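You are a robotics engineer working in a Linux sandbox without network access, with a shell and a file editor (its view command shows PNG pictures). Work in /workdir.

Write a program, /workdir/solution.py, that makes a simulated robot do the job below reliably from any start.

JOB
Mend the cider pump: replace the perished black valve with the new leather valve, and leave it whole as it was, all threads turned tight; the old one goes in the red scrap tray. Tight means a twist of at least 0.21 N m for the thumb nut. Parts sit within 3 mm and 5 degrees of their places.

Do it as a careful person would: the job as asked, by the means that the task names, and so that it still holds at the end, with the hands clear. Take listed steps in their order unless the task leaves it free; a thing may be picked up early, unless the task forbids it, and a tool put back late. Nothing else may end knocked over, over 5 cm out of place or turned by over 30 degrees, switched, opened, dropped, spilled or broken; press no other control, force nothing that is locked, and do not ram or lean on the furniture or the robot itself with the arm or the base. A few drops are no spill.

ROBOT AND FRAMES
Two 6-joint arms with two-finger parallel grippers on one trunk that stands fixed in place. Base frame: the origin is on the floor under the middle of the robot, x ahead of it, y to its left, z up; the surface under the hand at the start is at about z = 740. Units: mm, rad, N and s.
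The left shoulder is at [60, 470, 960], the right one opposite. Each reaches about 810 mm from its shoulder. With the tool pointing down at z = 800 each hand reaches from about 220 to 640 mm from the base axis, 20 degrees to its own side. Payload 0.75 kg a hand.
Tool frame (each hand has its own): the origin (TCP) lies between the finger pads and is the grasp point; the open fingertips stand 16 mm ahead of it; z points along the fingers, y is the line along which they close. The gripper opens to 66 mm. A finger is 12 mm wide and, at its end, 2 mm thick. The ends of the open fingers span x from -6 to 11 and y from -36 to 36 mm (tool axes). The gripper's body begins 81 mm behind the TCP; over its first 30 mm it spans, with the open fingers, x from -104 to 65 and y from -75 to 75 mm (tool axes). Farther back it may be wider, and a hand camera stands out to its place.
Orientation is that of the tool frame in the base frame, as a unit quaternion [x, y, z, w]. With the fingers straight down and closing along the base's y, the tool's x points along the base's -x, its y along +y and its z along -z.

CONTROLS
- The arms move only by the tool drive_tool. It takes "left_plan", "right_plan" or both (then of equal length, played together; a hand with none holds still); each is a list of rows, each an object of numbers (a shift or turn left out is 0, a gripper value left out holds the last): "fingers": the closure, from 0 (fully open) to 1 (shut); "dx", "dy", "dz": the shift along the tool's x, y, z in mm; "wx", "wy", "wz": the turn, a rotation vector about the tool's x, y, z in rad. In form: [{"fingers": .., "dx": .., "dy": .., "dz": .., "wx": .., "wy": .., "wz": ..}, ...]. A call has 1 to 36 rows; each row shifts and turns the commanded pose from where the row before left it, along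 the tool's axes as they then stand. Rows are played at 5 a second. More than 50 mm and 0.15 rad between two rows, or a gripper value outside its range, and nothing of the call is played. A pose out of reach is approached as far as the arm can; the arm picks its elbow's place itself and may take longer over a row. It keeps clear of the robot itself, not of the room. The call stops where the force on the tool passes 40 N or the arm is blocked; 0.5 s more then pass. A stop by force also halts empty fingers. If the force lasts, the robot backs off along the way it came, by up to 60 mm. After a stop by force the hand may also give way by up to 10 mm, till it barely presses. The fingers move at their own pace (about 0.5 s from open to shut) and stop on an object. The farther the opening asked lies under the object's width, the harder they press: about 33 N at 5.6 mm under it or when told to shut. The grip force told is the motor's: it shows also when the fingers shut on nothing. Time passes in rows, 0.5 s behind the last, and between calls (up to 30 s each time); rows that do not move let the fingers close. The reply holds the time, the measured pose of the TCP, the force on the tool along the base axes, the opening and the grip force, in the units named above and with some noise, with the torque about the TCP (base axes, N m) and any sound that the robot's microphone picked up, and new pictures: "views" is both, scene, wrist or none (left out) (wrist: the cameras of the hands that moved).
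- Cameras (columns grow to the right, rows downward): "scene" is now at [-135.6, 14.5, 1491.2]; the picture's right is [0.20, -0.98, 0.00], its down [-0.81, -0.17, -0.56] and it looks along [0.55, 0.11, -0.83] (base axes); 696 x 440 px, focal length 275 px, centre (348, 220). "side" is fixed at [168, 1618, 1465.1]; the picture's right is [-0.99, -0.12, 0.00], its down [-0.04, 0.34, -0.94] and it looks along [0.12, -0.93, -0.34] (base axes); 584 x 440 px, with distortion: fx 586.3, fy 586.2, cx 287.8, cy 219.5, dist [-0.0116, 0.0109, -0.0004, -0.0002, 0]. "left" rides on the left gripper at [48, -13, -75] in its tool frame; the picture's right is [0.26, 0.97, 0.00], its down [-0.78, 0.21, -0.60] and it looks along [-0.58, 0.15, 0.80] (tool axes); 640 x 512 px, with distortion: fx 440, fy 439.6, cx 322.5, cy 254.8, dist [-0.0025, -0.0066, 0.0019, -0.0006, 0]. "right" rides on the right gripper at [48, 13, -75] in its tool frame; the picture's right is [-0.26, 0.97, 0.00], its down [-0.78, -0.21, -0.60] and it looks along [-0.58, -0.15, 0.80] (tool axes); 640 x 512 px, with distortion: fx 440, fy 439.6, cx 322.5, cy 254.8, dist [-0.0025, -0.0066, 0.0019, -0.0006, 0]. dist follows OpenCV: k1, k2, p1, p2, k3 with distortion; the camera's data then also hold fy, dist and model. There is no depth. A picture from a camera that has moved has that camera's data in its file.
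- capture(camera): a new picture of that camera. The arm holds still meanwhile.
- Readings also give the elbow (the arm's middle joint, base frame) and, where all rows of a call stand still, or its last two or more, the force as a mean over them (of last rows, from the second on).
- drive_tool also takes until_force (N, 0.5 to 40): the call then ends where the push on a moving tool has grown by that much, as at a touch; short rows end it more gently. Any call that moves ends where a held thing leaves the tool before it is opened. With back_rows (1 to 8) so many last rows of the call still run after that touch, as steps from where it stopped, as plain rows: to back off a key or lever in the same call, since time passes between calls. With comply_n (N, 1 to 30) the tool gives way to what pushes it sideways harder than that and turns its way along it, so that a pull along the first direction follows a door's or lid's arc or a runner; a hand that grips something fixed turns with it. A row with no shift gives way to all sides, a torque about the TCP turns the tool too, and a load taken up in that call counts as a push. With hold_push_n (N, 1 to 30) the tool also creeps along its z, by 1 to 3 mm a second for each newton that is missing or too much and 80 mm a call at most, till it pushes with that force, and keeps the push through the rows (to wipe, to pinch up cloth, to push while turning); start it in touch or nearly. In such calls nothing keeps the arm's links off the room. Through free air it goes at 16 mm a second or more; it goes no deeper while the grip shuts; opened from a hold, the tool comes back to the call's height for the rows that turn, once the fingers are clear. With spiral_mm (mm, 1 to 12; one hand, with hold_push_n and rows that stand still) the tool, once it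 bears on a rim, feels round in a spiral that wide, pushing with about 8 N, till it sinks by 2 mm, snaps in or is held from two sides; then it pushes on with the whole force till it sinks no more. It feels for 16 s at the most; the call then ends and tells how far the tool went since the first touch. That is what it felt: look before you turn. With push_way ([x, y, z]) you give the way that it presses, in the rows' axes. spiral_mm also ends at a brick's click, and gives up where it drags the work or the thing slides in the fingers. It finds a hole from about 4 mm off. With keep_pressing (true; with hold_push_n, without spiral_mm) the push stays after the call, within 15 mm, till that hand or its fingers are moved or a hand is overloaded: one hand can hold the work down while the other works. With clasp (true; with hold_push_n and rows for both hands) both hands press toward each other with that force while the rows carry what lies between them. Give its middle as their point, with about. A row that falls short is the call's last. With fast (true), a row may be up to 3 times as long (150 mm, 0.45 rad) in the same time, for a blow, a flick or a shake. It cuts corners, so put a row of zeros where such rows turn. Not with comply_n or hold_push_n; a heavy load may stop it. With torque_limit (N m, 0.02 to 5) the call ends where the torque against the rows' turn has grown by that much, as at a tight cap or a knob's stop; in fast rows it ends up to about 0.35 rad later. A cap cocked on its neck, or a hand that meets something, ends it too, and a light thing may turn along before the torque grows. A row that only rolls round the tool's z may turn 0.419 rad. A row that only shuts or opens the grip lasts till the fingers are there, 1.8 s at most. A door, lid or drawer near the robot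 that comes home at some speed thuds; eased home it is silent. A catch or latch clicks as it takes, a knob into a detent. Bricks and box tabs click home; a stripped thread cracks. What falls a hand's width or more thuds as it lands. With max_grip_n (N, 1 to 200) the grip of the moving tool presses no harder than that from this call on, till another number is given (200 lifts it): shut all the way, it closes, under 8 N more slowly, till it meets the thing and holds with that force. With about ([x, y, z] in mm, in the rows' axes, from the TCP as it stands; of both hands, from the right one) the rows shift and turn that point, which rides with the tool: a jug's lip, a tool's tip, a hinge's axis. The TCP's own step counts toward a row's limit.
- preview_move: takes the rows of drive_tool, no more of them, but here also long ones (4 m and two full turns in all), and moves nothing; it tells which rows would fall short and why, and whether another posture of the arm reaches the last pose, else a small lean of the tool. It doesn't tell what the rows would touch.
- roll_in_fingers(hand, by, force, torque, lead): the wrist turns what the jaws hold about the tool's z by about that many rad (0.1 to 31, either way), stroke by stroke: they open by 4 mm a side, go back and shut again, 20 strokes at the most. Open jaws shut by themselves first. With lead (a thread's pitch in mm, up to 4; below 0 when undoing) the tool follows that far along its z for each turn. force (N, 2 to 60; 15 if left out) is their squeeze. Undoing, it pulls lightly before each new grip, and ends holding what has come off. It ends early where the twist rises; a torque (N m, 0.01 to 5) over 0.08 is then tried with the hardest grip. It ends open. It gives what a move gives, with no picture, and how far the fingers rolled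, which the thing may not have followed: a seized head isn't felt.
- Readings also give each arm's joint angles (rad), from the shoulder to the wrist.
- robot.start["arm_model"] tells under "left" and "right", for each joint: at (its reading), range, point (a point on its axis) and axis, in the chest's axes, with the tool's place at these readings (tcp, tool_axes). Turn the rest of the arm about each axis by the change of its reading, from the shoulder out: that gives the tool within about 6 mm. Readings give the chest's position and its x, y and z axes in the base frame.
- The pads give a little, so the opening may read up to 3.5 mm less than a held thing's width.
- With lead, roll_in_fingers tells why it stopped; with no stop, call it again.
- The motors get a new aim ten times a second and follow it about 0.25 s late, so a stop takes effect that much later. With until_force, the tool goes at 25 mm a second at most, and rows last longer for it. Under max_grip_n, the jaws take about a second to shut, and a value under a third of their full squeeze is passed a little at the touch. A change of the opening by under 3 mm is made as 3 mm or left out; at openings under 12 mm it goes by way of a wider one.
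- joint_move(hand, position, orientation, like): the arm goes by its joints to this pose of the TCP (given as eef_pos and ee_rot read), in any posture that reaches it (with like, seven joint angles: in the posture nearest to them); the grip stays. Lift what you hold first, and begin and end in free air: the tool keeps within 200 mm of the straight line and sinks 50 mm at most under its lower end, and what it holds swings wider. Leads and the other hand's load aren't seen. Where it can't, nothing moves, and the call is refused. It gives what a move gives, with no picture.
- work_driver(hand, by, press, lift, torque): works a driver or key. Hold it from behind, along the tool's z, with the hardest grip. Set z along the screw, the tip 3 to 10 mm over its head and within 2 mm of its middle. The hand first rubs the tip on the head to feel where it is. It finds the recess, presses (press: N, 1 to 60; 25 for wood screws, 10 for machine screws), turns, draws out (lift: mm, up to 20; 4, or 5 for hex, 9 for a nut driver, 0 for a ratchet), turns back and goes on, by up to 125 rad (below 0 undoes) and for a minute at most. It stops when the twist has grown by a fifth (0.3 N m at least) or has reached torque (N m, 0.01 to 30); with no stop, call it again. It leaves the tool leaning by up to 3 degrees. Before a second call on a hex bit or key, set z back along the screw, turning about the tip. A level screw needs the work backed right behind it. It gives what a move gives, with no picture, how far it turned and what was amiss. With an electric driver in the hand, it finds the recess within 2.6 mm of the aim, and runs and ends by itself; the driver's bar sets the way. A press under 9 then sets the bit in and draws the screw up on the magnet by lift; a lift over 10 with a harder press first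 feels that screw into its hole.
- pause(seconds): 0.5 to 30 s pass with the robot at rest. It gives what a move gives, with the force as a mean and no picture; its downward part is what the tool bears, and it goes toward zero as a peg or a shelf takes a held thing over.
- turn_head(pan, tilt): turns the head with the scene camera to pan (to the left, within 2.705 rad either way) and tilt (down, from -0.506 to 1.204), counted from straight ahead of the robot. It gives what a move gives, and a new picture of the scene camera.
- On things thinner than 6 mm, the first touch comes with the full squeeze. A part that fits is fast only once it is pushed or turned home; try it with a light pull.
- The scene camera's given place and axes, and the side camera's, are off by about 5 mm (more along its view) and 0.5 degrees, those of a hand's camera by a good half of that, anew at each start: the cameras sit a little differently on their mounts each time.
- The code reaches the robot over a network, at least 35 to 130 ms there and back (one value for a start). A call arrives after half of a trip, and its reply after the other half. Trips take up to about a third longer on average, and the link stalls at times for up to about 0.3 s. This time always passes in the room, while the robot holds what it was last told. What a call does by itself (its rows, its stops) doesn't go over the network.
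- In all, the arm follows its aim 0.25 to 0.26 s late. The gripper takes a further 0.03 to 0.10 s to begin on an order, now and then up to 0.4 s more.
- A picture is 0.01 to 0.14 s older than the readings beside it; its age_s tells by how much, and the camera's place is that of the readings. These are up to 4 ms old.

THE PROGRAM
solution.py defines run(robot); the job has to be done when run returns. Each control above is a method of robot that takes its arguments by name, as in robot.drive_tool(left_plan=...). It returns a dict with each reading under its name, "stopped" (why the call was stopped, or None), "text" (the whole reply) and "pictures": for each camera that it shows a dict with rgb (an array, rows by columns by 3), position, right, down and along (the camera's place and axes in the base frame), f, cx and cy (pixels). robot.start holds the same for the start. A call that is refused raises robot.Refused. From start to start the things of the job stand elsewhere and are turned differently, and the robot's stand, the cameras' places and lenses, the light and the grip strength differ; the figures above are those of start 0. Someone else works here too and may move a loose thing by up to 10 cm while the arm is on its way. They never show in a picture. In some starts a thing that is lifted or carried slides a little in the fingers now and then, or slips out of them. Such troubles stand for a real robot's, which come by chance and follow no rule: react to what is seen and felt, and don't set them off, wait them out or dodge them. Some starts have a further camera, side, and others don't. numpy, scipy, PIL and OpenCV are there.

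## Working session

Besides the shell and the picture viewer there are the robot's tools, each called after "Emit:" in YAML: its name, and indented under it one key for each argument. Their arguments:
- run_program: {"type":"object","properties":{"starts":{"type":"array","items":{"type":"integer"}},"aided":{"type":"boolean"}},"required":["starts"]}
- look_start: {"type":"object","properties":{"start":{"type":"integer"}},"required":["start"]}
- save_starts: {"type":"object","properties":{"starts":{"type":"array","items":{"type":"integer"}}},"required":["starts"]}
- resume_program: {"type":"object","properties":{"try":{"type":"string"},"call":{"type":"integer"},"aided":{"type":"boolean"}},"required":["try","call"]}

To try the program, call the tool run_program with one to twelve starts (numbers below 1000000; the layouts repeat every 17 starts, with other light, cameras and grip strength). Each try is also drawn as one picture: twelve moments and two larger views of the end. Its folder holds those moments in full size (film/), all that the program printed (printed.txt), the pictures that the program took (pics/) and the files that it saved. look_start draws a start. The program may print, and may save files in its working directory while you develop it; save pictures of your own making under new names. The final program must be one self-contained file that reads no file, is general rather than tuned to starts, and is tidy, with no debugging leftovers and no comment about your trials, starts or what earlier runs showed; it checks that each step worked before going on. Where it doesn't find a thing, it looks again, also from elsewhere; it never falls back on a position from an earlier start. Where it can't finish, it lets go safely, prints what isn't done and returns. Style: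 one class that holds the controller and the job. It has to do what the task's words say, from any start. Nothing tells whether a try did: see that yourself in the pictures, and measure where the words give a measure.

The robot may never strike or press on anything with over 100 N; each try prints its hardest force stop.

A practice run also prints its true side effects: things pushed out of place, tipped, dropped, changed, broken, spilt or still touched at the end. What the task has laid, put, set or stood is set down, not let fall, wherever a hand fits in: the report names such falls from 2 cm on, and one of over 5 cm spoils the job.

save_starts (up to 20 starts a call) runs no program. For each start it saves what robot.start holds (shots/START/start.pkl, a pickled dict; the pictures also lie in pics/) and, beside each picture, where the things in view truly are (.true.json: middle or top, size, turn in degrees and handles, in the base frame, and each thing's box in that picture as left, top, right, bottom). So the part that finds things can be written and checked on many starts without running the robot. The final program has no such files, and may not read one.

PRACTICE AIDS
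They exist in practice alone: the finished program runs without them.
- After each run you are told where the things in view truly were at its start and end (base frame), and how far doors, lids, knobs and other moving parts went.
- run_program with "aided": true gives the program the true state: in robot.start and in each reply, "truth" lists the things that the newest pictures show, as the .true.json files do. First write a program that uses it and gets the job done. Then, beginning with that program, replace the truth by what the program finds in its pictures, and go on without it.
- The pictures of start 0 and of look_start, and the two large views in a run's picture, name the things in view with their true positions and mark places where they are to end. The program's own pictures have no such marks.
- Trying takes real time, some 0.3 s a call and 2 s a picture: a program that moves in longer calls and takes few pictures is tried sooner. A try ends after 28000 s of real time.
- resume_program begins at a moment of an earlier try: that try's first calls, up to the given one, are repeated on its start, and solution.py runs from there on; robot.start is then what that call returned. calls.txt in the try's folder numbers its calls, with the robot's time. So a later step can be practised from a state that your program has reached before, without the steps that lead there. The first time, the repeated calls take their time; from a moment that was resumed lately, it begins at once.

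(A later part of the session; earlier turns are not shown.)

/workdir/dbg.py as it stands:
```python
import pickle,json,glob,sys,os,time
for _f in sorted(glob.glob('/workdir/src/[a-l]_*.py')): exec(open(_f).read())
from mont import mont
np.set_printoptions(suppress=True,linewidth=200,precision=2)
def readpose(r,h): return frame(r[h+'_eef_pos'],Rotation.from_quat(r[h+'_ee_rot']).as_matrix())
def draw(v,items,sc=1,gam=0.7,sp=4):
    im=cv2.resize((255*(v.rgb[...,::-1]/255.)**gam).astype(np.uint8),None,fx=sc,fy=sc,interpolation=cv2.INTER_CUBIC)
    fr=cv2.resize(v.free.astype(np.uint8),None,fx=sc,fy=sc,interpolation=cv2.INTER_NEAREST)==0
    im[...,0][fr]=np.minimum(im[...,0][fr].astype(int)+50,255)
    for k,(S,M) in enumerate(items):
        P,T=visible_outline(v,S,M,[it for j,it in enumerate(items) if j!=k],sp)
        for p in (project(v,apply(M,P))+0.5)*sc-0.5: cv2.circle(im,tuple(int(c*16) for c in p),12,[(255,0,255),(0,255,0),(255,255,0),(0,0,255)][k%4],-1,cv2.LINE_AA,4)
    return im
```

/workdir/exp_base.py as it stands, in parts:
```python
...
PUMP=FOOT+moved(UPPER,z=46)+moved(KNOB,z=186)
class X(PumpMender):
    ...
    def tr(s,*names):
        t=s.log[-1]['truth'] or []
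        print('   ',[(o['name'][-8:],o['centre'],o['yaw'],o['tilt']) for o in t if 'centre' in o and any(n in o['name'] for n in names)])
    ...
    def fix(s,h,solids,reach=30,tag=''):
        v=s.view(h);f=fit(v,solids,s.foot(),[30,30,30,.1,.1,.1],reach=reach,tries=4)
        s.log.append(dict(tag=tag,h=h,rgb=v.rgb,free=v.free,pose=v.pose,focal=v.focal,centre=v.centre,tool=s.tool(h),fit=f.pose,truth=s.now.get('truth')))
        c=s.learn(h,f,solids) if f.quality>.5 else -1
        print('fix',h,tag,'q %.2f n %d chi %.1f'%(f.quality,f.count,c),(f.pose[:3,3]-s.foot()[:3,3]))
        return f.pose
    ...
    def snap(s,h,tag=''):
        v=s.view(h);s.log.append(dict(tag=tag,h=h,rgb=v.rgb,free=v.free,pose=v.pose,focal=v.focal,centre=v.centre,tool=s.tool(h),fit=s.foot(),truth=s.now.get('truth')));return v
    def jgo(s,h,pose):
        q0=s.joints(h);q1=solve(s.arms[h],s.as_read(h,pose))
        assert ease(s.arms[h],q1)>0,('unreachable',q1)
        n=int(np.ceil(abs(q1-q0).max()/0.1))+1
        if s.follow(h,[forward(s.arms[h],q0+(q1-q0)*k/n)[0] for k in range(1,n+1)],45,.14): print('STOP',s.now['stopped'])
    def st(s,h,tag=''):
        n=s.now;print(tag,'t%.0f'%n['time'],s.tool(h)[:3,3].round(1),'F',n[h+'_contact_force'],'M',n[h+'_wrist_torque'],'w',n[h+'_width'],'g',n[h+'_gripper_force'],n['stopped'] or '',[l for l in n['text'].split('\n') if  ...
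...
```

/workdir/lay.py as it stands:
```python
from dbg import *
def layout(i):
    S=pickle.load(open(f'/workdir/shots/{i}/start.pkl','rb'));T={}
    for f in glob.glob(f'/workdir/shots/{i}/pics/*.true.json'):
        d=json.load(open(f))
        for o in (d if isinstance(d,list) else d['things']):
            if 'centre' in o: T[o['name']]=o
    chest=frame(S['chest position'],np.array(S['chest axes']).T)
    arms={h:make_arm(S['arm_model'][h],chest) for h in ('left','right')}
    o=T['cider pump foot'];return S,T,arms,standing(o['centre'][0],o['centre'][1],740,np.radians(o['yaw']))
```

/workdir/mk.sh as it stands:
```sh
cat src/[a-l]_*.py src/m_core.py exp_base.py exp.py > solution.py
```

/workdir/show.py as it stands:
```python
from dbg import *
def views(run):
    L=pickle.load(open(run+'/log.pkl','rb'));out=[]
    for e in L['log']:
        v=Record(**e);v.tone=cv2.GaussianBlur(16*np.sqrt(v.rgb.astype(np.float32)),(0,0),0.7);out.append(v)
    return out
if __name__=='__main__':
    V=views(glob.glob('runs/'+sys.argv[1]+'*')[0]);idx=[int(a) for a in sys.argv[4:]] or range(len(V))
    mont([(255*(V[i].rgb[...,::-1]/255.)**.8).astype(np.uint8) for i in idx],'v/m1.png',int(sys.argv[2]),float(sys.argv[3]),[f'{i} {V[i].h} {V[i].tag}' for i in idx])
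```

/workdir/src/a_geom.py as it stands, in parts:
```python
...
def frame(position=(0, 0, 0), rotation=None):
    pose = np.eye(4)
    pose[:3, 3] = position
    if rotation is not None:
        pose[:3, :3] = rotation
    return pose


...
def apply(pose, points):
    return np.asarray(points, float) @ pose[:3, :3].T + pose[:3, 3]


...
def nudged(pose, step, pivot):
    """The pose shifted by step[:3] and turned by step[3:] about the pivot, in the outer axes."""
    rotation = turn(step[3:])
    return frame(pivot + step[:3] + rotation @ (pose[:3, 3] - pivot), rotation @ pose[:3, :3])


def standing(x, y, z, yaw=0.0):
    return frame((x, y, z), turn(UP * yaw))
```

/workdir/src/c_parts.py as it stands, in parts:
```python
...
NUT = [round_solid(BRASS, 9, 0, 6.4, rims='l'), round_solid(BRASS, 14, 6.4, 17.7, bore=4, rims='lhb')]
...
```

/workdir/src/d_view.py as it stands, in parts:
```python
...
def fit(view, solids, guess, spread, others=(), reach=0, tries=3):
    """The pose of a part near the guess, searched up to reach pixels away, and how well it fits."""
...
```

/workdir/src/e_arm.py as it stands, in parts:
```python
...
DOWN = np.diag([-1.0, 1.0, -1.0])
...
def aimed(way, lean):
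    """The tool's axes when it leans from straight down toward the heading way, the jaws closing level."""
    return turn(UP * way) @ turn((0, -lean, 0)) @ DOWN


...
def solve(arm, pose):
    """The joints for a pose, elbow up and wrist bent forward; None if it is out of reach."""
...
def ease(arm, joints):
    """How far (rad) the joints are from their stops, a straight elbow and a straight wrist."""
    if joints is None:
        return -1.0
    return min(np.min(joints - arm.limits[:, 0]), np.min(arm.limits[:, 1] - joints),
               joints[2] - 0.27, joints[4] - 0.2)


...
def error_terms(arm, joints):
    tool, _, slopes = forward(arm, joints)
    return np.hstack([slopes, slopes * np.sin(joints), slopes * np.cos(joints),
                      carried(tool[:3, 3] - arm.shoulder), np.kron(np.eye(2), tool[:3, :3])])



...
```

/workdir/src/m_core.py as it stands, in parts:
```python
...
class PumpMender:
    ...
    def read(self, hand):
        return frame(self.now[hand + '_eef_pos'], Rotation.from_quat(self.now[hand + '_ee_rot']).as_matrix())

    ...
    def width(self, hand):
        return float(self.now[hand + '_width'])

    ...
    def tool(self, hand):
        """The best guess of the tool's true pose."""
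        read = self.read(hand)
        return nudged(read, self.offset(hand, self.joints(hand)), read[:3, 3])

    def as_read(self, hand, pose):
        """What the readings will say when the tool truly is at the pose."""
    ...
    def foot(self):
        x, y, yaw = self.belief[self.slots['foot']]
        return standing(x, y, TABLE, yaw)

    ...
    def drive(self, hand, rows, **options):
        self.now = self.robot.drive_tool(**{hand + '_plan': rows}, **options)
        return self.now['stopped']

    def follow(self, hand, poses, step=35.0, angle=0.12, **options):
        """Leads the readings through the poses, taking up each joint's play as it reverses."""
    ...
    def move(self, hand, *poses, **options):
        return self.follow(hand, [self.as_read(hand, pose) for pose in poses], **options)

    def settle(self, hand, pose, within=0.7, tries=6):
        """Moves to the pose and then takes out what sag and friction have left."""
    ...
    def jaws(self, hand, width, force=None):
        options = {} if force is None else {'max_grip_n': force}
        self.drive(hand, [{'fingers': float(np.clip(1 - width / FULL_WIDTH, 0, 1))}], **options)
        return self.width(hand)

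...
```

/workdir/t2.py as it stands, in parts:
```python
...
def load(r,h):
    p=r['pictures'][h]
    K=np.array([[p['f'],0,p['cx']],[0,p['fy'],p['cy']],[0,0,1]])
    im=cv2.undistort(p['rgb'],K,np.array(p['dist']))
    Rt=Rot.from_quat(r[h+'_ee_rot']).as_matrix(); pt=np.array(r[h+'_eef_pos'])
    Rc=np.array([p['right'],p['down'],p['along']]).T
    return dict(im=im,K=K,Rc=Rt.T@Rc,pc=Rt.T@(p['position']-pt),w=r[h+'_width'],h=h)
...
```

Emit:
run_program:
  starts: [9]
  aided: true

```text
start 9: the program ran to its end; ended at 108 s after 92 calls; force stops 0; side effects: none; picture: runs/017_start9/film.png
truly, at the start (base frame, mm): cider pump foot middle [377.0, 117.0, 822.0], turned -83.0 degrees; new leather valve middle [450.0, 490.0, 753.0], turned -90.0 degrees; copper barrel middle [377.0, 117.0, 836.0], turned -83.0 degrees; pump plunger middle [377.0, 117.0, 875.0], turned -83.0 degrees; pump head middle [359.0, 115.0, 899.0], turned -83.0 degrees; thumb nut middle [371.0, 174.0, 905.0], turned -83.0 degrees; thumb nut middle [384.0, 59.0, 905.0], turned -83.0 degrees; plunger grip middle [377.0, 117.0, 946.0], turned -83.0 degrees; red scrap tray top [514.0, -104.0, 744.0], turned -76.0 degrees; white spares dish middle [450.0, 490.0, 746.0], turned -90.0 degrees; pump leaflet middle [694.0, 260.0, 873.0], turned -79.0 degrees; red scrap tray middle [514.0, -104.0, 752.0], turned -76.0 degrees
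truly, at the end (base frame, mm): cider pump foot middle [377.0, 117.0, 822.0], turned -83.0 degrees; new leather valve middle [450.0, 490.0, 753.0], turned -90.0 degrees; copper barrel middle [377.0, 117.0, 836.0], turned -83.0 degrees; pump plunger middle [377.0, 117.0, 875.0], turned -83.0 degrees; pump head middle [359.0, 115.0, 899.0], turned -83.0 degrees; thumb nut middle [371.0, 174.0, 905.0], turned -83.0 degrees; thumb nut middle [384.0, 59.0, 905.0], turned -83.0 degrees; plunger grip middle [377.0, 117.0, 946.0], turned -83.0 degrees; red scrap tray top [514.0, -104.0, 744.0], turned -76.0 degrees; red scrap tray middle [514.0, -104.0, 752.0], turned -76.0 degrees; pump leaflet middle [694.0, 260.0, 873.0], turned -79.0 degrees; white spares dish middle [450.0, 490.0, 746.0], turned -90.0 degrees
right 0
[[ 3.1  2.8  2.5  2.   1.8  1.5  1.4  1.4  1.4  1.1  1.1  1.2]
 [ 0.6 -0.2 -0.2 -0.3 -0.4 -0.3 -0.4 -0.4 -0.4 -0.4 -0.4 -0.3]
 [ 1.6  1.   0.9  0.8  0.7  0.6  0.6  0.6  0.6  0.7  0.7  0.8]]
right 1
[[ 2.9  2.4  2.2  2.   2.   1.8  1.9  1.9  1.9  1.9  1.7  1.7]
 [-0.  -0.1 -0.2 -0.3 -0.4 -0.5 -0.5 -0.5 -0.5 -0.4 -0.5 -0.5]
 [-1.3 -1.4 -1.2 -1.2 -1.3 -1.4 -1.3 -1.2 -1.1 -1.  -1.  -1. ]]
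right 2
[[-0.5 -0.4 -0.5 -0.4 -0.5 -0.4 -0.4 -0.5 -0.4 -0.4 -0.5 -0.5]
 [ 0.   0.3  0.4  0.6  0.7  0.9  1.   1.   1.1  1.2  0.9  0.9]
 [ 1.2  0.9  0.9  0.6  0.4 -0.  -0.2 -0.3 -0.4 -0.6 -0.9 -1. ]]
left 0
[[-0.   0.2  0.3  0.5  0.5  0.5  0.6  1.1  1.2  1.2  1.3  1.8]
 [-1.2 -1.4 -1.5 -1.6 -1.6 -1.7 -1.8 -1.8 -1.9 -1.9 -1.9 -2.5]
 [ 4.3  4.3  4.1  4.   3.9  4.1  4.   4.6  4.5  4.5  4.4  4.6]]
left 1
[[ 3.4  3.2  3.   2.8  2.4  2.3  2.   2.2  2.2  1.7  2.1  2.1]
 [-0.1  0.2  0.3  0.6  0.8  0.9  0.8  1.4  1.7  2.1  2.7  2.8]
 [-0.9 -1.  -1.1 -1.2 -1.1 -1.2 -1.4 -1.5 -1.4 -1.1 -1.3 -1.4]]
left 2
[[-0.2 -0.3 -0.3 -0.4 -0.6 -0.7 -0.7 -0.7 -0.7 -0.7 -0.7 -0.7]
 [-0.2 -0.8 -0.7 -0.8 -0.7 -0.7 -0.7 -0.9 -0.9 -0.8 -0.8 -1. ]
 [ 3.5  2.2  2.   1.1  0.8  0.5  0.3  0.1 -0.1 -0.3 -0.4 -0.5]]
```

```bash
cd /workdir
sed -i 's/^PLAY = np.array(\[.*\])/PLAY = np.array([0.002, 0.009, 0.005, 0.002, 0.003, 0.002])/' src/e_arm.py
cat > exp.py <<'E'
RESUME=('007_start9',9)
def down(x,h,n=14,f=4):
    T=x.tool(h);return x.move(h,frame([0,0,-n])@T,step=2.,until_force=f)
def park(x,h,p,way,lean,hz):
    x.move(h,frame([0,0,70])@x.tool(h))
    x.jgo(h,frame((p[0],p[1],1000),aimed(way,lean)));x.move(h,frame((p[0],p[1],740+hz+30),aimed(way,lean)))
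    x.settle(h,frame((p[0],p[1],740+hz+8),aimed(way,lean)),1.5,2);down(x,h,16);x.st(h,'down');x.jaws(h,45)
    x.move(h,frame([0,0,50])@x.tool(h));x.snap(h,'parked');x.tr('nut','foot')
    x.move(h,frame([0,0,150])@x.tool(h))
def job(x):
    h='left';x.belief[-3:-1]+=[2,1.5]
    yaw=x.belief[-1]
    C=x.tool(h)[:3,3].copy()
    x.settle(h,frame(C,aimed(yaw,0)),1,2)
    v=x.snap(h,'open')
    N=fit(v,NUT,standing(C[0],C[1],903),[5,5,5,.05,.05,.001],reach=30,tries=4)
    x.settle(h,frame(N.pose[:3,3]+[0,0,19],aimed(yaw,0)),1,3)
    x.jaws(h,0);park(x,h,(330,330),-.5,0,19)
    x.jgo(h,frame((300,380,1050),DOWN))
    h='right';lean=.4;w0=yaw+np.pi
    nut=apply(x.foot(),[58,0,178]);P=PUMP
    x.jgo(h,frame(nut+[-30,-50,110],aimed(1.1,lean)));x.fix(h,P,60)
    x.jaws(h,38)
    x.settle(h,frame(nut,aimed(w0-.4,lean))@frame((0,0,-60)),2,2);x.fix(h,P,30)
    nut=apply(x.foot(),[58,0,178])
    x.settle(h,frame(nut,aimed(w0-.4,lean))@frame((0,0,-25)),2,2);Pp=x.fix(h,P,20)
    v=x.snap(h,'nut');N=fit(v,NUT,Pp@frame((58,0,156)),[5,5,5,.05,.05,.001],reach=20);print('nut',N.quality,N.pose[:3,3],apply(Pp,(58,0,156)))
    C=N.pose[:3,3]+[0,0,22]
    G=lambda a,dz=0:frame(C+[0,0,dz],aimed(w0+a,lean))
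    A=[a for a in np.arange(-1.2,1.21,.05) if ease(x.arms[h],solve(x.arms[h],x.as_read(h,G(a))))>.12];a0,a1=A[0],min(A[-1],A[0]+1.5);print(a0,a1)
    x.settle(h,G(-.4),1.5,2)
    arc=lambda a,b,z0,z1:[G(a+(b-a)*s,z0+(z1-z0)*s) for s in np.arange(1,7)/6]
    z=0;tot=0;k=0;e=lambda:(x.tool(h)[:3,3]-C-[0,0,z]).round(1)
    while tot<37:
        o=dict(fast=True,angle=.3) if k>=4 else dict(angle=.135)
        x.move(h,*arc(a1 if k else -.4,a0,z,z),**o);e0=e();x.jaws(h,0);e1=e();z1=min(z+(a1-a0)*.199,7)
        x.move(h,*arc(a0,a1,z,z1),**o);z=z1;e2=e();F=x.now[h+'_contact_force'];M=x.now[h+'_wrist_torque'][2];w=x.width(h);tot+=a1-a0;k+=1
        if tot<37: x.jaws(h,36)
        if k<7 or k%4==0: print(k,'t%.0f'%x.now['time'],e0,e1,e2,e(),F,M,w,x.now['stopped'] or '')
        if k in (1,4,8,20): x.snap(h,'s');x.tr('nut','foot')
    x.move(h,frame([0,0,25])@x.tool(h));x.snap(h,'off');x.tr('nut','foot')
    park(x,h,(300,-130),1.,lean,22)
    x.jgo(h,frame((300,-380,1050),DOWN))
E
sh mk.sh
```

```text
(no output)
```

Emit:
resume_program:
  try: "007_start9"
  call: 169
  aided: true

```text
start 9: the program ran to its end; ended at 448 s after 142 calls; force stops 0; side effects: none; picture: runs/018_start9/film.png
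truly, at the start (base frame, mm): cider pump foot middle [377.0, 117.0, 822.0], turned -83.0 degrees; new leather valve middle [450.0, 490.0, 753.0], turned -90.0 degrees; copper barrel middle [377.0, 117.0, 836.0], turned -83.0 degrees; pump plunger middle [377.0, 117.0, 875.0], turned -83.0 degrees; pump head middle [359.0, 115.0, 899.0], turned -83.0 degrees; thumb nut middle [371.0, 174.0, 905.0], turned -83.0 degrees; thumb nut middle [384.0, 59.0, 905.0], turned -83.0 degrees; plunger grip middle [377.0, 117.0, 946.0], turned -83.0 degrees; red scrap tray top [514.0, -104.0, 744.0], turned -76.0 degrees; white spares dish middle [450.0, 490.0, 746.0], turned -90.0 degrees; pump leaflet middle [694.0, 260.0, 873.0], turned -79.0 degrees; red scrap tray middle [514.0, -104.0, 752.0], turned -76.0 degrees
truly, at the end (base frame, mm): cider pump foot middle [406.0, 124.0, 822.0], turned -70.0 degrees; new leather valve middle [450.0, 490.0, 753.0], turned -90.0 degrees; copper barrel middle [407.0, 124.0, 836.0], turned -71.0 degrees; pump plunger middle [407.0, 124.0, 875.0], turned -70.0 degrees; pump head middle [389.0, 118.0, 899.0], turned -70.0 degrees; thumb nut middle [330.0, 335.0, 749.0], turned -169.0 degrees; thumb nut middle [425.0, 69.0, 907.0], turned 41.0 degrees; plunger grip middle [407.0, 124.0, 946.0], turned -70.0 degrees; red scrap tray top [514.0, -104.0, 744.0], turned -76.0 degrees; white spares dish middle [450.0, 490.0, 746.0], turned -90.0 degrees
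 0.49 -0.17]
fix right  q 0.72 n 488 chi 0.6 [-0.33  0.44  0.13]
fix right  q 0.60 n 455 chi 0.7 [0.06 0.15 0.48]
nut 0.7576928734779358 [385.63  60.74 895.48] [386.31  60.69 896.39]
-1.2 0.30000000000000004
1 t271 [-2.8  1.4 -1.6] [-0.7 -0.8 -1.7] [-0.6 -0.  -1.7] [-1.4  0.8 -1.4] [-10.4, -14.2, -0.3] -0.08 25.1 
    [('ump foot', [380.0, 119.0, 822.0], -84.0, 0), ('humb nut', [330.0, 335.0, 749.0], -169.0, 0), ('humb nut', [386.0, 61.0, 905.0], -2.0, 0)]
2 t280 [-1.9  3.3  0.6] [2.2 0.6 0.5] [-1.9  2.4  0.6] [-1.   1.9  0.4] [-8.4, -11.4, -1.4] -0.09 25.1 
3 t289 [-3.3  1.4  1.3] [-0.1 -0.9  1.4] [-0.8 -0.3  1.5] [-0.5  0.2  1.1] [-8.6, -13.6, -0.1] -0.08 25.1 
4 t297 [-3.9  1.9  0.6] [-0.6 -1.   0.4] [-0.5 -0.9  0.7] [-4.7  4.6  1.8] [-10.6, -15.4, -1.2] -0.12 27.0 
    [('ump foot', [379.0, 119.0, 822.0], -83.0, 0), ('humb nut', [330.0, 335.0, 749.0], -169.0, 0), ('humb nut', [386.0, 61.0, 906.0], -111.0, 0)]
5 t303 [-3.8  1.3  0.3] [-0.6 -1.1  0.5] [-0.5 -0.3  0.3] [0.6 3.  0.9] [-11.7, -18.9, 1.4] -0.07 27.0 
6 t308 [-10.9   0.9 -11.2] [ -7.2  -4.2 -11.9] [ 13.9 -11.1 -23.1] [ 12.7 -11.5 -25.2] [7.9, 10.2, -0.6] -0.05 0.0 
8 t321 [ 3.1  0.7 -0.5] [ 3.8  0.3 -0.7] [1.7 0.3 1.3] [-3.4  0.2 -1.7] [-8.4, -10.8, -1.4] -0.05 0.0 
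    [('ump foot', [405.0, 124.0, 822.0], -71.0, 0), ('humb nut', [330.0, 335.0, 749.0], -169.0, 0), ('humb nut', [424.0, 69.0, 906.0], -57.0, 0)]
12 t347 [3.  0.1 1.6] [ 3.9 -0.3  1.2] [ 1.9 -1.9 -0.6] [-1.7 -2.1 -3.2] [-8.6, -10.6, -1.8] -0.04 0.0 
16 t373 [2.8 1.3 0.7] [4.1 0.7 1.4] [ 1.5 -0.6 -1. ] [-0.8 -1.5 -3.1] [-8.9, -10.8, -2.4] -0.06 0.0 
20 t399 [-2.8  0.8 -3.1] [-1.8  0.5 -2.5] [ 1.2  1.4 -0.5] [-0.5  3.1  1.1] [-7.8, -9.2, -0.3] 0.01 0.0 
    [('ump foot', [406.0, 124.0, 822.0], -70.0, 0), ('humb nut', [330.0, 335.0, 749.0], -169.0, 0), ('humb nut', [425.0, 69.0, 906.0], 14.0, 0)]
24 t425 [ 4.3 -1.2 -4.6] [ 5.3 -1.9 -5.1] [ 1.7  0.3 -0.6] [ 0.1  0.2 -2.8] [-8.5, -10.8, -2.0] -0.05 0.0 
    [('ump foot', [406.0, 124.0, 822.0], -70.0, 0), ('humb nut', [330.0, 335.0, 749.0], -169.0, 0), ('humb nut', [425.0, 69.0, 907.0], 41.0, 0)]
down t441 [ 299.  -130.1  760.6] F [-1.4, -1.6, 4.6] M [-0.01, 0.02, -0.02] w 0.0 g 26.1 stopped in row 6 (right hand): the force on the tool changed by as much as was asked; the commanded pose now lies on the row's line, as far along as the tool got 
    [('ump foot', [406.0, 124.0, 822.0], -70.0, 0), ('humb nut', [330.0, 335.0, 749.0], -169.0, 0), ('humb nut', [425.0, 69.0, 907.0], 41.0, 0)]
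```

```bash
cd /workdir; cat runs/018*/printed.txt | sed 's/humb nut//g' | head -22| cut -c1-200; tail -1 runs/018*/calls.txt
```

```text
down t247 [328.4 331.9 758.8] F [-0.7, 0.2, 1.6] M [-0.04, -0.09, -0.05] w 26.7 g 32.8 stopped in row 6 (left hand): the force on the tool changed by as much as was asked; the commanded pose now lies 
    [('ump foot', [380.0, 119.0, 822.0], -84.0, 0), ('', [330.0, 335.0, 749.0], -169.0, 0), ('', [386.0, 61.0, 905.0], -84.0, 0)]
fix right  q 0.77 n 591 chi 1.7 [-0.33  0.49 -0.17]
fix right  q 0.72 n 488 chi 0.6 [-0.33  0.44  0.13]
fix right  q 0.60 n 455 chi 0.7 [0.06 0.15 0.48]
nut 0.7576928734779358 [385.63  60.74 895.48] [386.31  60.69 896.39]
-1.2 0.30000000000000004
1 t271 [-2.8  1.4 -1.6] [-0.7 -0.8 -1.7] [-0.6 -0.  -1.7] [-1.4  0.8 -1.4] [-10.4, -14.2, -0.3] -0.08 25.1 
    [('ump foot', [380.0, 119.0, 822.0], -84.0, 0), ('', [330.0, 335.0, 749.0], -169.0, 0), ('', [386.0, 61.0, 905.0], -2.0, 0)]
2 t280 [-1.9  3.3  0.6] [2.2 0.6 0.5] [-1.9  2.4  0.6] [-1.   1.9  0.4] [-8.4, -11.4, -1.4] -0.09 25.1 
3 t289 [-3.3  1.4  1.3] [-0.1 -0.9  1.4] [-0.8 -0.3  1.5] [-0.5  0.2  1.1] [-8.6, -13.6, -0.1] -0.08 25.1 
4 t297 [-3.9  1.9  0.6] [-0.6 -1.   0.4] [-0.5 -0.9  0.7] [-4.7  4.6  1.8] [-10.6, -15.4, -1.2] -0.12 27.0 
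    [('ump foot', [379.0, 119.0, 822.0], -83.0, 0), ('', [330.0, 335.0, 749.0], -169.0, 0), ('', [386.0, 61.0, 906.0], -111.0, 0)]
5 t303 [-3.8  1.3  0.3] [-0.6 -1.1  0.5] [-0.5 -0.3  0.3] [0.6 3.  0.9] [-11.7, -18.9, 1.4] -0.07 27.0 
6 t308 [-10.9   0.9 -11.2] [ -7.2  -4.2 -11.9] [ 13.9 -11.1 -23.1] [ 12.7 -11.5 -25.2] [7.9, 10.2, -0.6] -0.05 0.0 
8 t321 [ 3.1  0.7 -0.5] [ 3.8  0.3 -0.7] [1.7 0.3 1.3] [-3.4  0.2 -1.7] [-8.4, -10.8, -1.4] -0.05 0.0 
    [('ump foot', [405.0, 124.0, 822.0], -71.0, 0), ('', [330.0, 335.0, 749.0], -169.0, 0), ('', [424.0, 69.0, 906.0], -57.0, 0)]
12 t347 [3.  0.1 1.6] [ 3.9 -0.3  1.2] [ 1.9 -1.9 -0.6] [-1.7 -2.1 -3.2] [-8.6, -10.6, -1.8] -0.04 0.0 
16 t373 [2.8 1.3 0.7] [4.1 0.7 1.4] [ 1.5 -0.6 -1. ] [-0.8 -1.5 -3.1] [-8.9, -10.8, -2.4] -0.06 0.0 
20 t399 [-2.8  0.8 -3.1] [-1.8  0.5 -2.5] [ 1.2  1.4 -0.5] [-0.5  3.1  1.1] [-7.8, -9.2, -0.3] 0.01 0.0 
    [('ump foot', [406.0, 124.0, 822.0], -70.0, 0), ('', [330.0, 335.0, 749.0], -169.0, 0), ('', [425.0, 69.0, 906.0], 14.0, 0)]
24 t425 [ 4.3 -1.2 -4.6] [ 5.3 -1.9 -5.1] [ 1.7  0.3 -0.6] [ 0.1  0.2 -2.8] [-8.5, -10.8, -2.0] -0.05 0.0 
311 447.8 s drive_tool
```

```bash
cd /workdir
cat > exp.py <<'E'
RESUME=('018_start9',9)
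def down(x,h,n=14,f=4):
    T=x.tool(h);return x.move(h,frame([0,0,-n])@T,step=2.,until_force=f)
def park(x,h,p,way,lean,hz):
    x.move(h,frame([0,0,70])@x.tool(h))
    x.jgo(h,frame((p[0],p[1],1000),aimed(way,lean)));x.move(h,frame((p[0],p[1],740+hz+30),aimed(way,lean)))
    x.settle(h,frame((p[0],p[1],740+hz+8),aimed(way,lean)),1.5,2);down(x,h,16);x.jaws(h,45)
    x.move(h,frame([0,0,50])@x.tool(h));x.snap(h,'parked');x.tr('nut','foot')
    x.move(h,frame([0,0,150])@x.tool(h))
def job(x):
    x.belief[-3:]+=[26,5,.245];x.doubt[-3:,-3:]+=np.diag([100,100,.01])
    yaw=x.belief[-1]
    h='right';lean=.55;w0=yaw+np.pi
    nut=apply(x.foot(),[58,0,178]);P=PUMP
    x.jaws(h,38);x.jgo(h,frame(nut+[-30,-50,110],aimed(1.1,lean)));x.fix(h,P,60)
    x.settle(h,frame(nut,aimed(w0-.6,lean))@frame((0,0,-60)),2,2);x.fix(h,P,30)
    nut=apply(x.foot(),[58,0,178])
    x.settle(h,frame(nut,aimed(w0-.6,lean))@frame((0,0,-25)),2,2);Pp=x.fix(h,P,20)
    def nutfit(g):
        v=x.snap(h,'nut');N=fit(v,NUT,g,[5,5,5,.03,.03,.001],reach=30);print('nut %.2f'%N.quality,N.pose[:3,3],[o['centre'] for o in x.log[-1]['truth'] if 'nut' in o['name']]);return N.pose
    C=nutfit(Pp@frame((58,0,158)))[:3,3]+[0,0,22]
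    G=lambda a,dz=0:frame(C+[0,0,dz],aimed(w0+a,lean))
    A=[a for a in np.arange(-1.3,1.21,.05) if ease(x.arms[h],solve(x.arms[h],x.as_read(h,G(a))))>.2];a0,a1=A[0],min(A[-1],A[0]+1.5);print(a0,a1)
    x.settle(h,G(-.6),1.5,2)
    arc=lambda a,b,z0,z1:[G(a+(b-a)*s,z0+(z1-z0)*s) for s in np.arange(1,7)/6]
    tot=0;k=0;e=lambda:(x.tool(h)[:3,3]-C).round(1)
    while tot<29:
        x.move(h,*arc(a1 if k else -.6,a0,0,0),angle=.135);e0=e()
        if k%4==3: C=nutfit(standing(*(C-[0,0,22])))[:3,3]+[0,0,22]
        if np.linalg.norm(e())>2: x.move(h,G(a0))
        x.jaws(h,0);e1=e()
        x.move(h,*arc(a0,a1,0,(a1-a0)*.199),angle=.135);C[2]+=(a1-a0)*.199;e2=e();w=x.width(h);tot+=a1-a0;k+=1
        if tot<29: x.jaws(h,36)
        if k%3==0: print(k,'t%.0f'%x.now['time'],e0,e1,e2,e(),w,x.now['stopped'] or '')
        assert w>23
    x.move(h,frame([0,0,25])@x.tool(h));x.snap(h,'off');x.tr('nut','foot')
    park(x,h,(300,-130),1.,lean,22)
    x.jgo(h,frame((300,-380,1050),DOWN));x.jaws(h,66)
E
sh mk.sh
```

```text
(no output)
```

Emit:
resume_program:
  try: "018_start9"
  call: 311
  aided: true

```text
start 9: the program crashed; ended at 613 s after 99 calls; force stops 0; side effects: cp nut1 is still touched; picture: runs/019_start9/film.png
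truly, at the start (base frame, mm): cider pump foot middle [377.0, 117.0, 822.0], turned -83.0 degrees; new leather valve middle [450.0, 490.0, 753.0], turned -90.0 degrees; copper barrel middle [377.0, 117.0, 836.0], turned -83.0 degrees; pump plunger middle [377.0, 117.0, 875.0], turned -83.0 degrees; pump head middle [359.0, 115.0, 899.0], turned -83.0 degrees; thumb nut middle [371.0, 174.0, 905.0], turned -83.0 degrees; thumb nut middle [384.0, 59.0, 905.0], turned -83.0 degrees; plunger grip middle [377.0, 117.0, 946.0], turned -83.0 degrees; red scrap tray top [514.0, -104.0, 744.0], turned -76.0 degrees; white spares dish middle [450.0, 490.0, 746.0], turned -90.0 degrees; pump leaflet middle [694.0, 260.0, 873.0], turned -79.0 degrees; red scrap tray middle [514.0, -104.0, 752.0], turned -76.0 degrees
truly, at the end (base frame, mm): cider pump foot middle [417.0, 119.0, 822.0], turned -64.0 degrees; new leather valve middle [450.0, 490.0, 753.0], turned -90.0 degrees; copper barrel middle [418.0, 120.0, 836.0], turned -65.0 degrees; pump plunger middle [418.0, 120.0, 875.0], turned -64.0 degrees; pump head middle [401.0, 112.0, 899.0], turned -64.0 degrees; thumb nut middle [330.0, 335.0, 749.0], turned -169.0 degrees; thumb nut middle [442.0, 67.0, 908.0], turned -15.0 degrees; plunger grip middle [418.0, 120.0, 946.0], turned -64.0 degrees; red scrap tray top [514.0, -104.0, 744.0], turned -76.0 degrees; red scrap tray middle [514.0, -104.0, 752.0], turned -76.0 degrees; pump leaflet middle [694.0, 260.0, 873.0], turned -79.0 degrees; white spares dish middle [450.0, 490.0, 746.0], turned -90.0 degrees
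fix right  q 0.71 n 280 chi 1.2 [-1.96 -2.47 -0.25]
fix right  q 0.58 n 361 chi 2.2 [1.35 0.63 0.42]
fix right  q 0.51 n 416 chi 1.2 [0.74 0.25 0.13]
nut 0.86 [423.94  68.91 896.67] [[330.0, 335.0, 749.0], [425.0, 69.0, 907.0]]
-1.3 -0.14999999999999902
3 t485 [ 3.6 -3.4  5.6] [ 8.4 -6.   4.7] [16.7 -9.3  4.5] [10.8 -4.6  1.9] 25.1 
nut 0.67 [432.5   63.34 901.3 ] [[330.0, 335.0, 749.0], [441.0, 68.0, 907.0]]
6 t512 [-3.4  2.2 -4.3] [-0.4 -1.6 -4.8] [ 9.4 -5.8 -5.2] [ 2.5 -0.1 -0.6] 25.1 
nut 0.60 [432.98  62.27 901.3 ] [[330.0, 335.0, 749.0], [442.0, 68.0, 907.0]]
9 t540 [-5.4  1.5 -2.7] [-0.8 -1.3 -0.5] [ 9.  -4.2 -0.9] [ 2.6  1.  -0.4] 25.1 
nut 0.63 [433.24  62.24 901.68] [[330.0, 335.0, 749.0], [442.0, 68.0, 907.0]]
12 t567 [-5.2  1.7 -5. ] [-0.  -0.7 -1.7] [ 8.7 -4.2 -2.2] [ 2.5  1.  -6. ] 25.1 
15 t595 [-3.2  0.8  0.7] [ 0.2 -1.1  1.1] [ 8.7 -3.7  0.5] [ 8.3 -3.4 -1.7] 25.1 
nut 0.60 [437.29  64.52 902.47] [[330.0, 335.0, 749.0], [442.0, 67.0, 907.0]]
Traceback (most recent call last):
  File "solution.py", line 744, in run
    try: job(x)
         ~~~^^^
  File "solution.py", line 777, in job
    x.move(h,*arc(a0,a1,0,(a1-a0)*.199),angle=.135);C[2]+=(a1-a0)*.199;e2=e();w=x.width(h);tot+=a1-a0;k+=1
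    ~~~~~~^^^^^^^^^^^^^^^^^^^^^^^^^^^^^^^^^^^^^^^^^
  File "solution.py", line 671, in move
    return self.follow(hand, [self.as_read(hand, pose) for pose in poses], **options)
           ~~~~~~~~~~~^^^^^^^^^^^^^^^^^^^^^^^^^^^^^^^^^^^^^^^^^^^^^^^^^^^^^^^^^^^^^^^
  File "solution.py", line 667, in follow
    self.slack[hand] = np.clip(slack + (last - solve(arm, self.read(hand))) / PLAY, -1, 1)
                                        ~~~~~^~~~~~~~~~~~~~~~~~~~~~~~~~~~~
TypeError: unsupported operand type(s) for -: 'float' and 'NoneType'
```

```bash
cd /workdir; cat runs/019*/printed.txt | sed 's/humb nut//g' | head -6| cut -c1-200; tail -1 runs/019*/calls.txt
```

```text
fix right  q 0.71 n 280 chi 1.2 [-1.96 -2.47 -0.25]
fix right  q 0.58 n 361 chi 2.2 [1.35 0.63 0.42]
fix right  q 0.51 n 416 chi 1.2 [0.74 0.25 0.13]
nut 0.86 [423.94  68.91 896.67] [[330.0, 335.0, 749.0], [425.0, 69.0, 907.0]]
-1.3 -0.14999999999999902
3 t485 [ 3.6 -3.4  5.6] [ 8.4 -6.   4.7] [16.7 -9.3  4.5] [10.8 -4.6  1.9] 25.1 
410 613.2 s drive_tool
```

```bash
cd /workdir; cat > t9.py <<'E'
from lay import *
S,T,arms,F=layout(9);arm=arms['right']
for run,C,w0,lean,A in (('018',[385.6,60.7,917.5],np.radians(96),.4,np.linspace(-1.2,.3,6)),('019',[424,69,918.7],np.radians(110),.55,np.linspace(-1.3,-.15,6))):
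    L=pickle.load(open(f'runs/{run}_start9/log.pkl','rb'));b=L['belief'][30:60];print(run,b[:6]*57.3,b[18:24])
    for a in A:
        P=frame(C,aimed(w0+a,lean));q=solve(arm,P)
        for _ in range(3): R=nudged(P,-error_terms(arm,q)@b,P[:3,3]);q=solve(arm,R)
        print('%.2f'%a,q,(error_terms(arm,q)@b)*[1,1,1,57,57,57])
E
python3 t9.py; python3 show.py 019 4 .5 3 4 5 7
```

```text
018 [-0.01 -0.01 -0.02 -0.27  0.49  0.57] [-1.32 -0.75  1.74 -0.   -0.   -0.  ]
-1.20 [ 1.09  0.82  0.83 -0.24  1.17  0.66] [-0.96 -2.88  1.75 -0.41  0.02 -0.68]
-0.90 [ 1.05  0.77  0.92 -0.11  1.06  0.3 ] [-1.07 -2.89  1.56 -0.47  0.09 -0.61]
-0.60 [ 1.01  0.75  0.94  0.04  1.04 -0.09] [-1.22 -2.9   1.41 -0.53  0.15 -0.53]
-0.30 [ 0.97  0.78  0.89  0.18  1.09 -0.47] [-1.33 -2.93  1.34 -0.59  0.19 -0.46]
0.00 [ 0.94  0.85  0.76  0.29  1.23 -0.81] [-1.34 -3.01  1.32 -0.65  0.18 -0.43]
0.30 [ 0.91  0.99  0.49  0.36  1.45 -1.08] [-1.22 -3.12  1.3  -0.73  0.15 -0.43]
019 [ 0.02  0.03 -0.01 -0.53  0.45  1.37] [-1.69 -0.83  2.35 -0.   -0.    0.  ]
-1.30 [ 1.04  0.81  0.89 -0.25  0.95  0.49] [-2.13 -2.45  1.64 -0.15  0.1  -1.1 ]
-1.07 [ 1.    0.78  0.95 -0.09  0.87  0.17] [-2.34 -2.51  1.33 -0.28  0.28 -1.02]
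-0.84 [ 0.95  0.77  0.95  0.1   0.86 -0.19] [-2.55 -2.58  1.06 -0.43  0.43 -0.93]
-0.61 [ 0.91  0.8   0.89  0.26  0.93 -0.52] [-2.68 -2.69  0.86 -0.6   0.53 -0.87]
-0.38 [ 0.87  0.87  0.77  0.39  1.07 -0.8 ] [-2.66 -2.86  0.7  -0.79  0.57 -0.85]
-0.15 [ 0.85  1.    0.53  0.46  1.28 -1.  ] [-2.46 -3.05  0.51 -1.    0.56 -0.89]
```

View /workdir/v/m1.png

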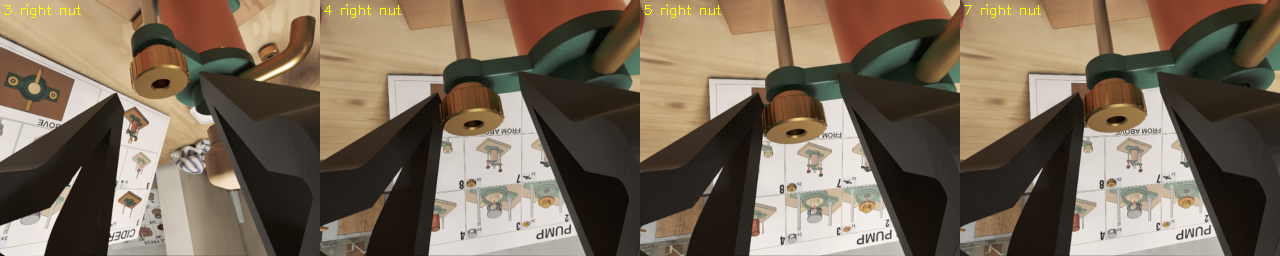

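```bash
cd /workdir
python3 - <<'E'
s=open('exp.py').read()
s=s[:s.index('def job')]+'''def job(x):
    x.belief[-3:]+=[26,5,.245];x.doubt[-3:,-3:]+=np.diag([100,100,.01])
    yaw=x.belief[-1];x.jaws('right',66)
    h='left';w0=yaw
    def roll(a,n,dz=0): return [{'wz':-a/n,'dz':-dz/n}]*n
    nut=apply(x.foot(),[58,0,180]);P=PUMP
    x.jaws(h,38);x.jgo(h,frame(nut+[-40,40,100],aimed(w0,.2)));x.fix(h,P,60)
    nut=apply(x.foot(),[58,0,180])
    x.settle(h,frame(nut+[0,0,45],aimed(w0,0)),2,2);Pp=x.fix(h,P,30)
    def nutfit(g):
        v=x.snap(h,'nut');N=fit(v,NUT,g,[5,5,5,.03,.03,.001],others=[(P,Pp)],reach=30);print('nut %.2f'%N.quality,N.pose[:3,3],x.tool(h)[:3,3],[o['centre'] for o in x.log[-1]['truth'] if 'nut' in o['name']]);return N.pose
    C=nutfit(Pp@frame((58,0,158)))[:3,3]+[0,0,21]
    x.settle(h,frame(C+[0,0,10],aimed(w0,0)),1.5,2)
    C=nutfit(Pp@frame((58,0,158)))[:3,3]+[0,0,21]
    x.settle(h,frame(C,aimed(w0,0)),1,3);x.drive(h,roll(.6,2))
    for k in range(24):
        x.drive(h,roll(-1.2,3)+[{},{'fingers':1.}]+roll(1.2,3,.24 if k<21 else 0)+([{},{'fingers':1-36/66}] if k<23 else []))
        if k%8==7: x.st(h);nutfit(standing(*(x.tool(h)[:3,3]-[0,0,21])))
    x.move(h,frame([0,0,25])@x.tool(h));x.snap(h,'off');x.tr('nut','foot')
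    x.move(h,frame(x.tool(h)[:3,3]+[-50,30,30],aimed(w0,.1)))
    park(x,h,(300,400),-.3,0,21)
    x.jgo(h,frame((300,380,1050),DOWN));x.jaws(h,66)
'''
open('exp.py','w').write(s)
E
sh mk.sh
```

```text
(no output)
```

Emit:
resume_program:
  try: "018_start9"
  call: 311
  aided: true

```text
start 9: the program ran to its end; ended at 562 s after 55 calls; force stops 0; side effects: none; picture: runs/020_start9/film.png
truly, at the start (base frame, mm): cider pump foot middle [377.0, 117.0, 822.0], turned -83.0 degrees; new leather valve middle [450.0, 490.0, 753.0], turned -90.0 degrees; copper barrel middle [377.0, 117.0, 836.0], turned -83.0 degrees; pump plunger middle [377.0, 117.0, 875.0], turned -83.0 degrees; pump head middle [359.0, 115.0, 899.0], turned -83.0 degrees; thumb nut middle [371.0, 174.0, 905.0], turned -83.0 degrees; thumb nut middle [384.0, 59.0, 905.0], turned -83.0 degrees; plunger grip middle [377.0, 117.0, 946.0], turned -83.0 degrees; red scrap tray top [514.0, -104.0, 744.0], turned -76.0 degrees; white spares dish middle [450.0, 490.0, 746.0], turned -90.0 degrees; pump leaflet middle [694.0, 260.0, 873.0], turned -79.0 degrees; red scrap tray middle [514.0, -104.0, 752.0], turned -76.0 degrees
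truly, at the end (base frame, mm): cider pump foot middle [406.0, 123.0, 822.0], turned -70.0 degrees; new leather valve middle [450.0, 490.0, 753.0], turned -90.0 degrees; copper barrel middle [407.0, 124.0, 836.0], turned -71.0 degrees; pump plunger middle [407.0, 124.0, 875.0], turned -70.0 degrees; pump head middle [389.0, 118.0, 899.0], turned -70.0 degrees; thumb nut middle [330.0, 335.0, 749.0], turned -169.0 degrees; thumb nut middle [300.0, 398.0, 749.0], turned -108.0 degrees; plunger grip middle [407.0, 124.0, 946.0], turned -70.0 degrees; red scrap tray top [514.0, -104.0, 744.0], turned -76.0 degrees; white spares dish middle [450.0, 490.0, 746.0], turned -90.0 degrees
fix left  q 0.68 n 269 chi 2.0 [-1.9   0.37 -0.12]
fix left  q 0.64 n 276 chi 0.7 [-0.39  0.18  0.84]
nut 0.83 [426.99  69.3  894.61] [428.03  68.61 963.57] [[330.0, 335.0, 749.0], [425.0, 69.0, 907.0]]
nut 0.81 [427.56  69.77 896.14] [425.59  68.78 918.99] [[330.0, 335.0, 749.0], [425.0, 69.0, 907.0]]
 t488 [427.2  69.3 923.5] F [-4.3, 5.3, -1.4] M [-0.06, -0.13, 0.0] w 35.9 g 0.1  
nut 0.77 [428.1   70.07 898.09] [427.19  69.31 923.46] [[330.0, 335.0, 749.0], [425.0, 69.0, 908.0]]
 t516 [427.1  68.9 925.5] F [-1.0, 1.2, -0.1] M [-0.09, -0.14, -0.03] w 35.9 g 0.0  
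nut 0.76 [427.98  69.31 899.59] [427.09  68.9  925.45] [[330.0, 335.0, 749.0], [425.0, 69.0, 910.0]]
 t543 [426.8  69.9 925.9] F [-2.9, 2.5, 0.4] M [-0.08, -0.12, -0.01] w 27.0 g 32.5  
nut 0.78 [428.53  69.06 900.3 ] [426.79  69.89 925.86] [[330.0, 335.0, 749.0], [425.0, 69.0, 912.0]]
    [('ump foot', [406.0, 123.0, 822.0], -70.0, 0), ('humb nut', [330.0, 335.0, 749.0], -169.0, 0), ('humb nut', [425.0, 69.0, 935.0], -127.0, 0)]
    [('ump foot', [406.0, 123.0, 822.0], -70.0, 0), ('humb nut', [330.0, 335.0, 749.0], -169.0, 0), ('humb nut', [300.0, 398.0, 749.0], -108.0, 0)]
```

```bash
cd /workdir; tail -1 runs/020*/calls.txt; python3 show.py 020 4 .5 1 2 4 7
```

```text
366 561.4 s drive_tool
```

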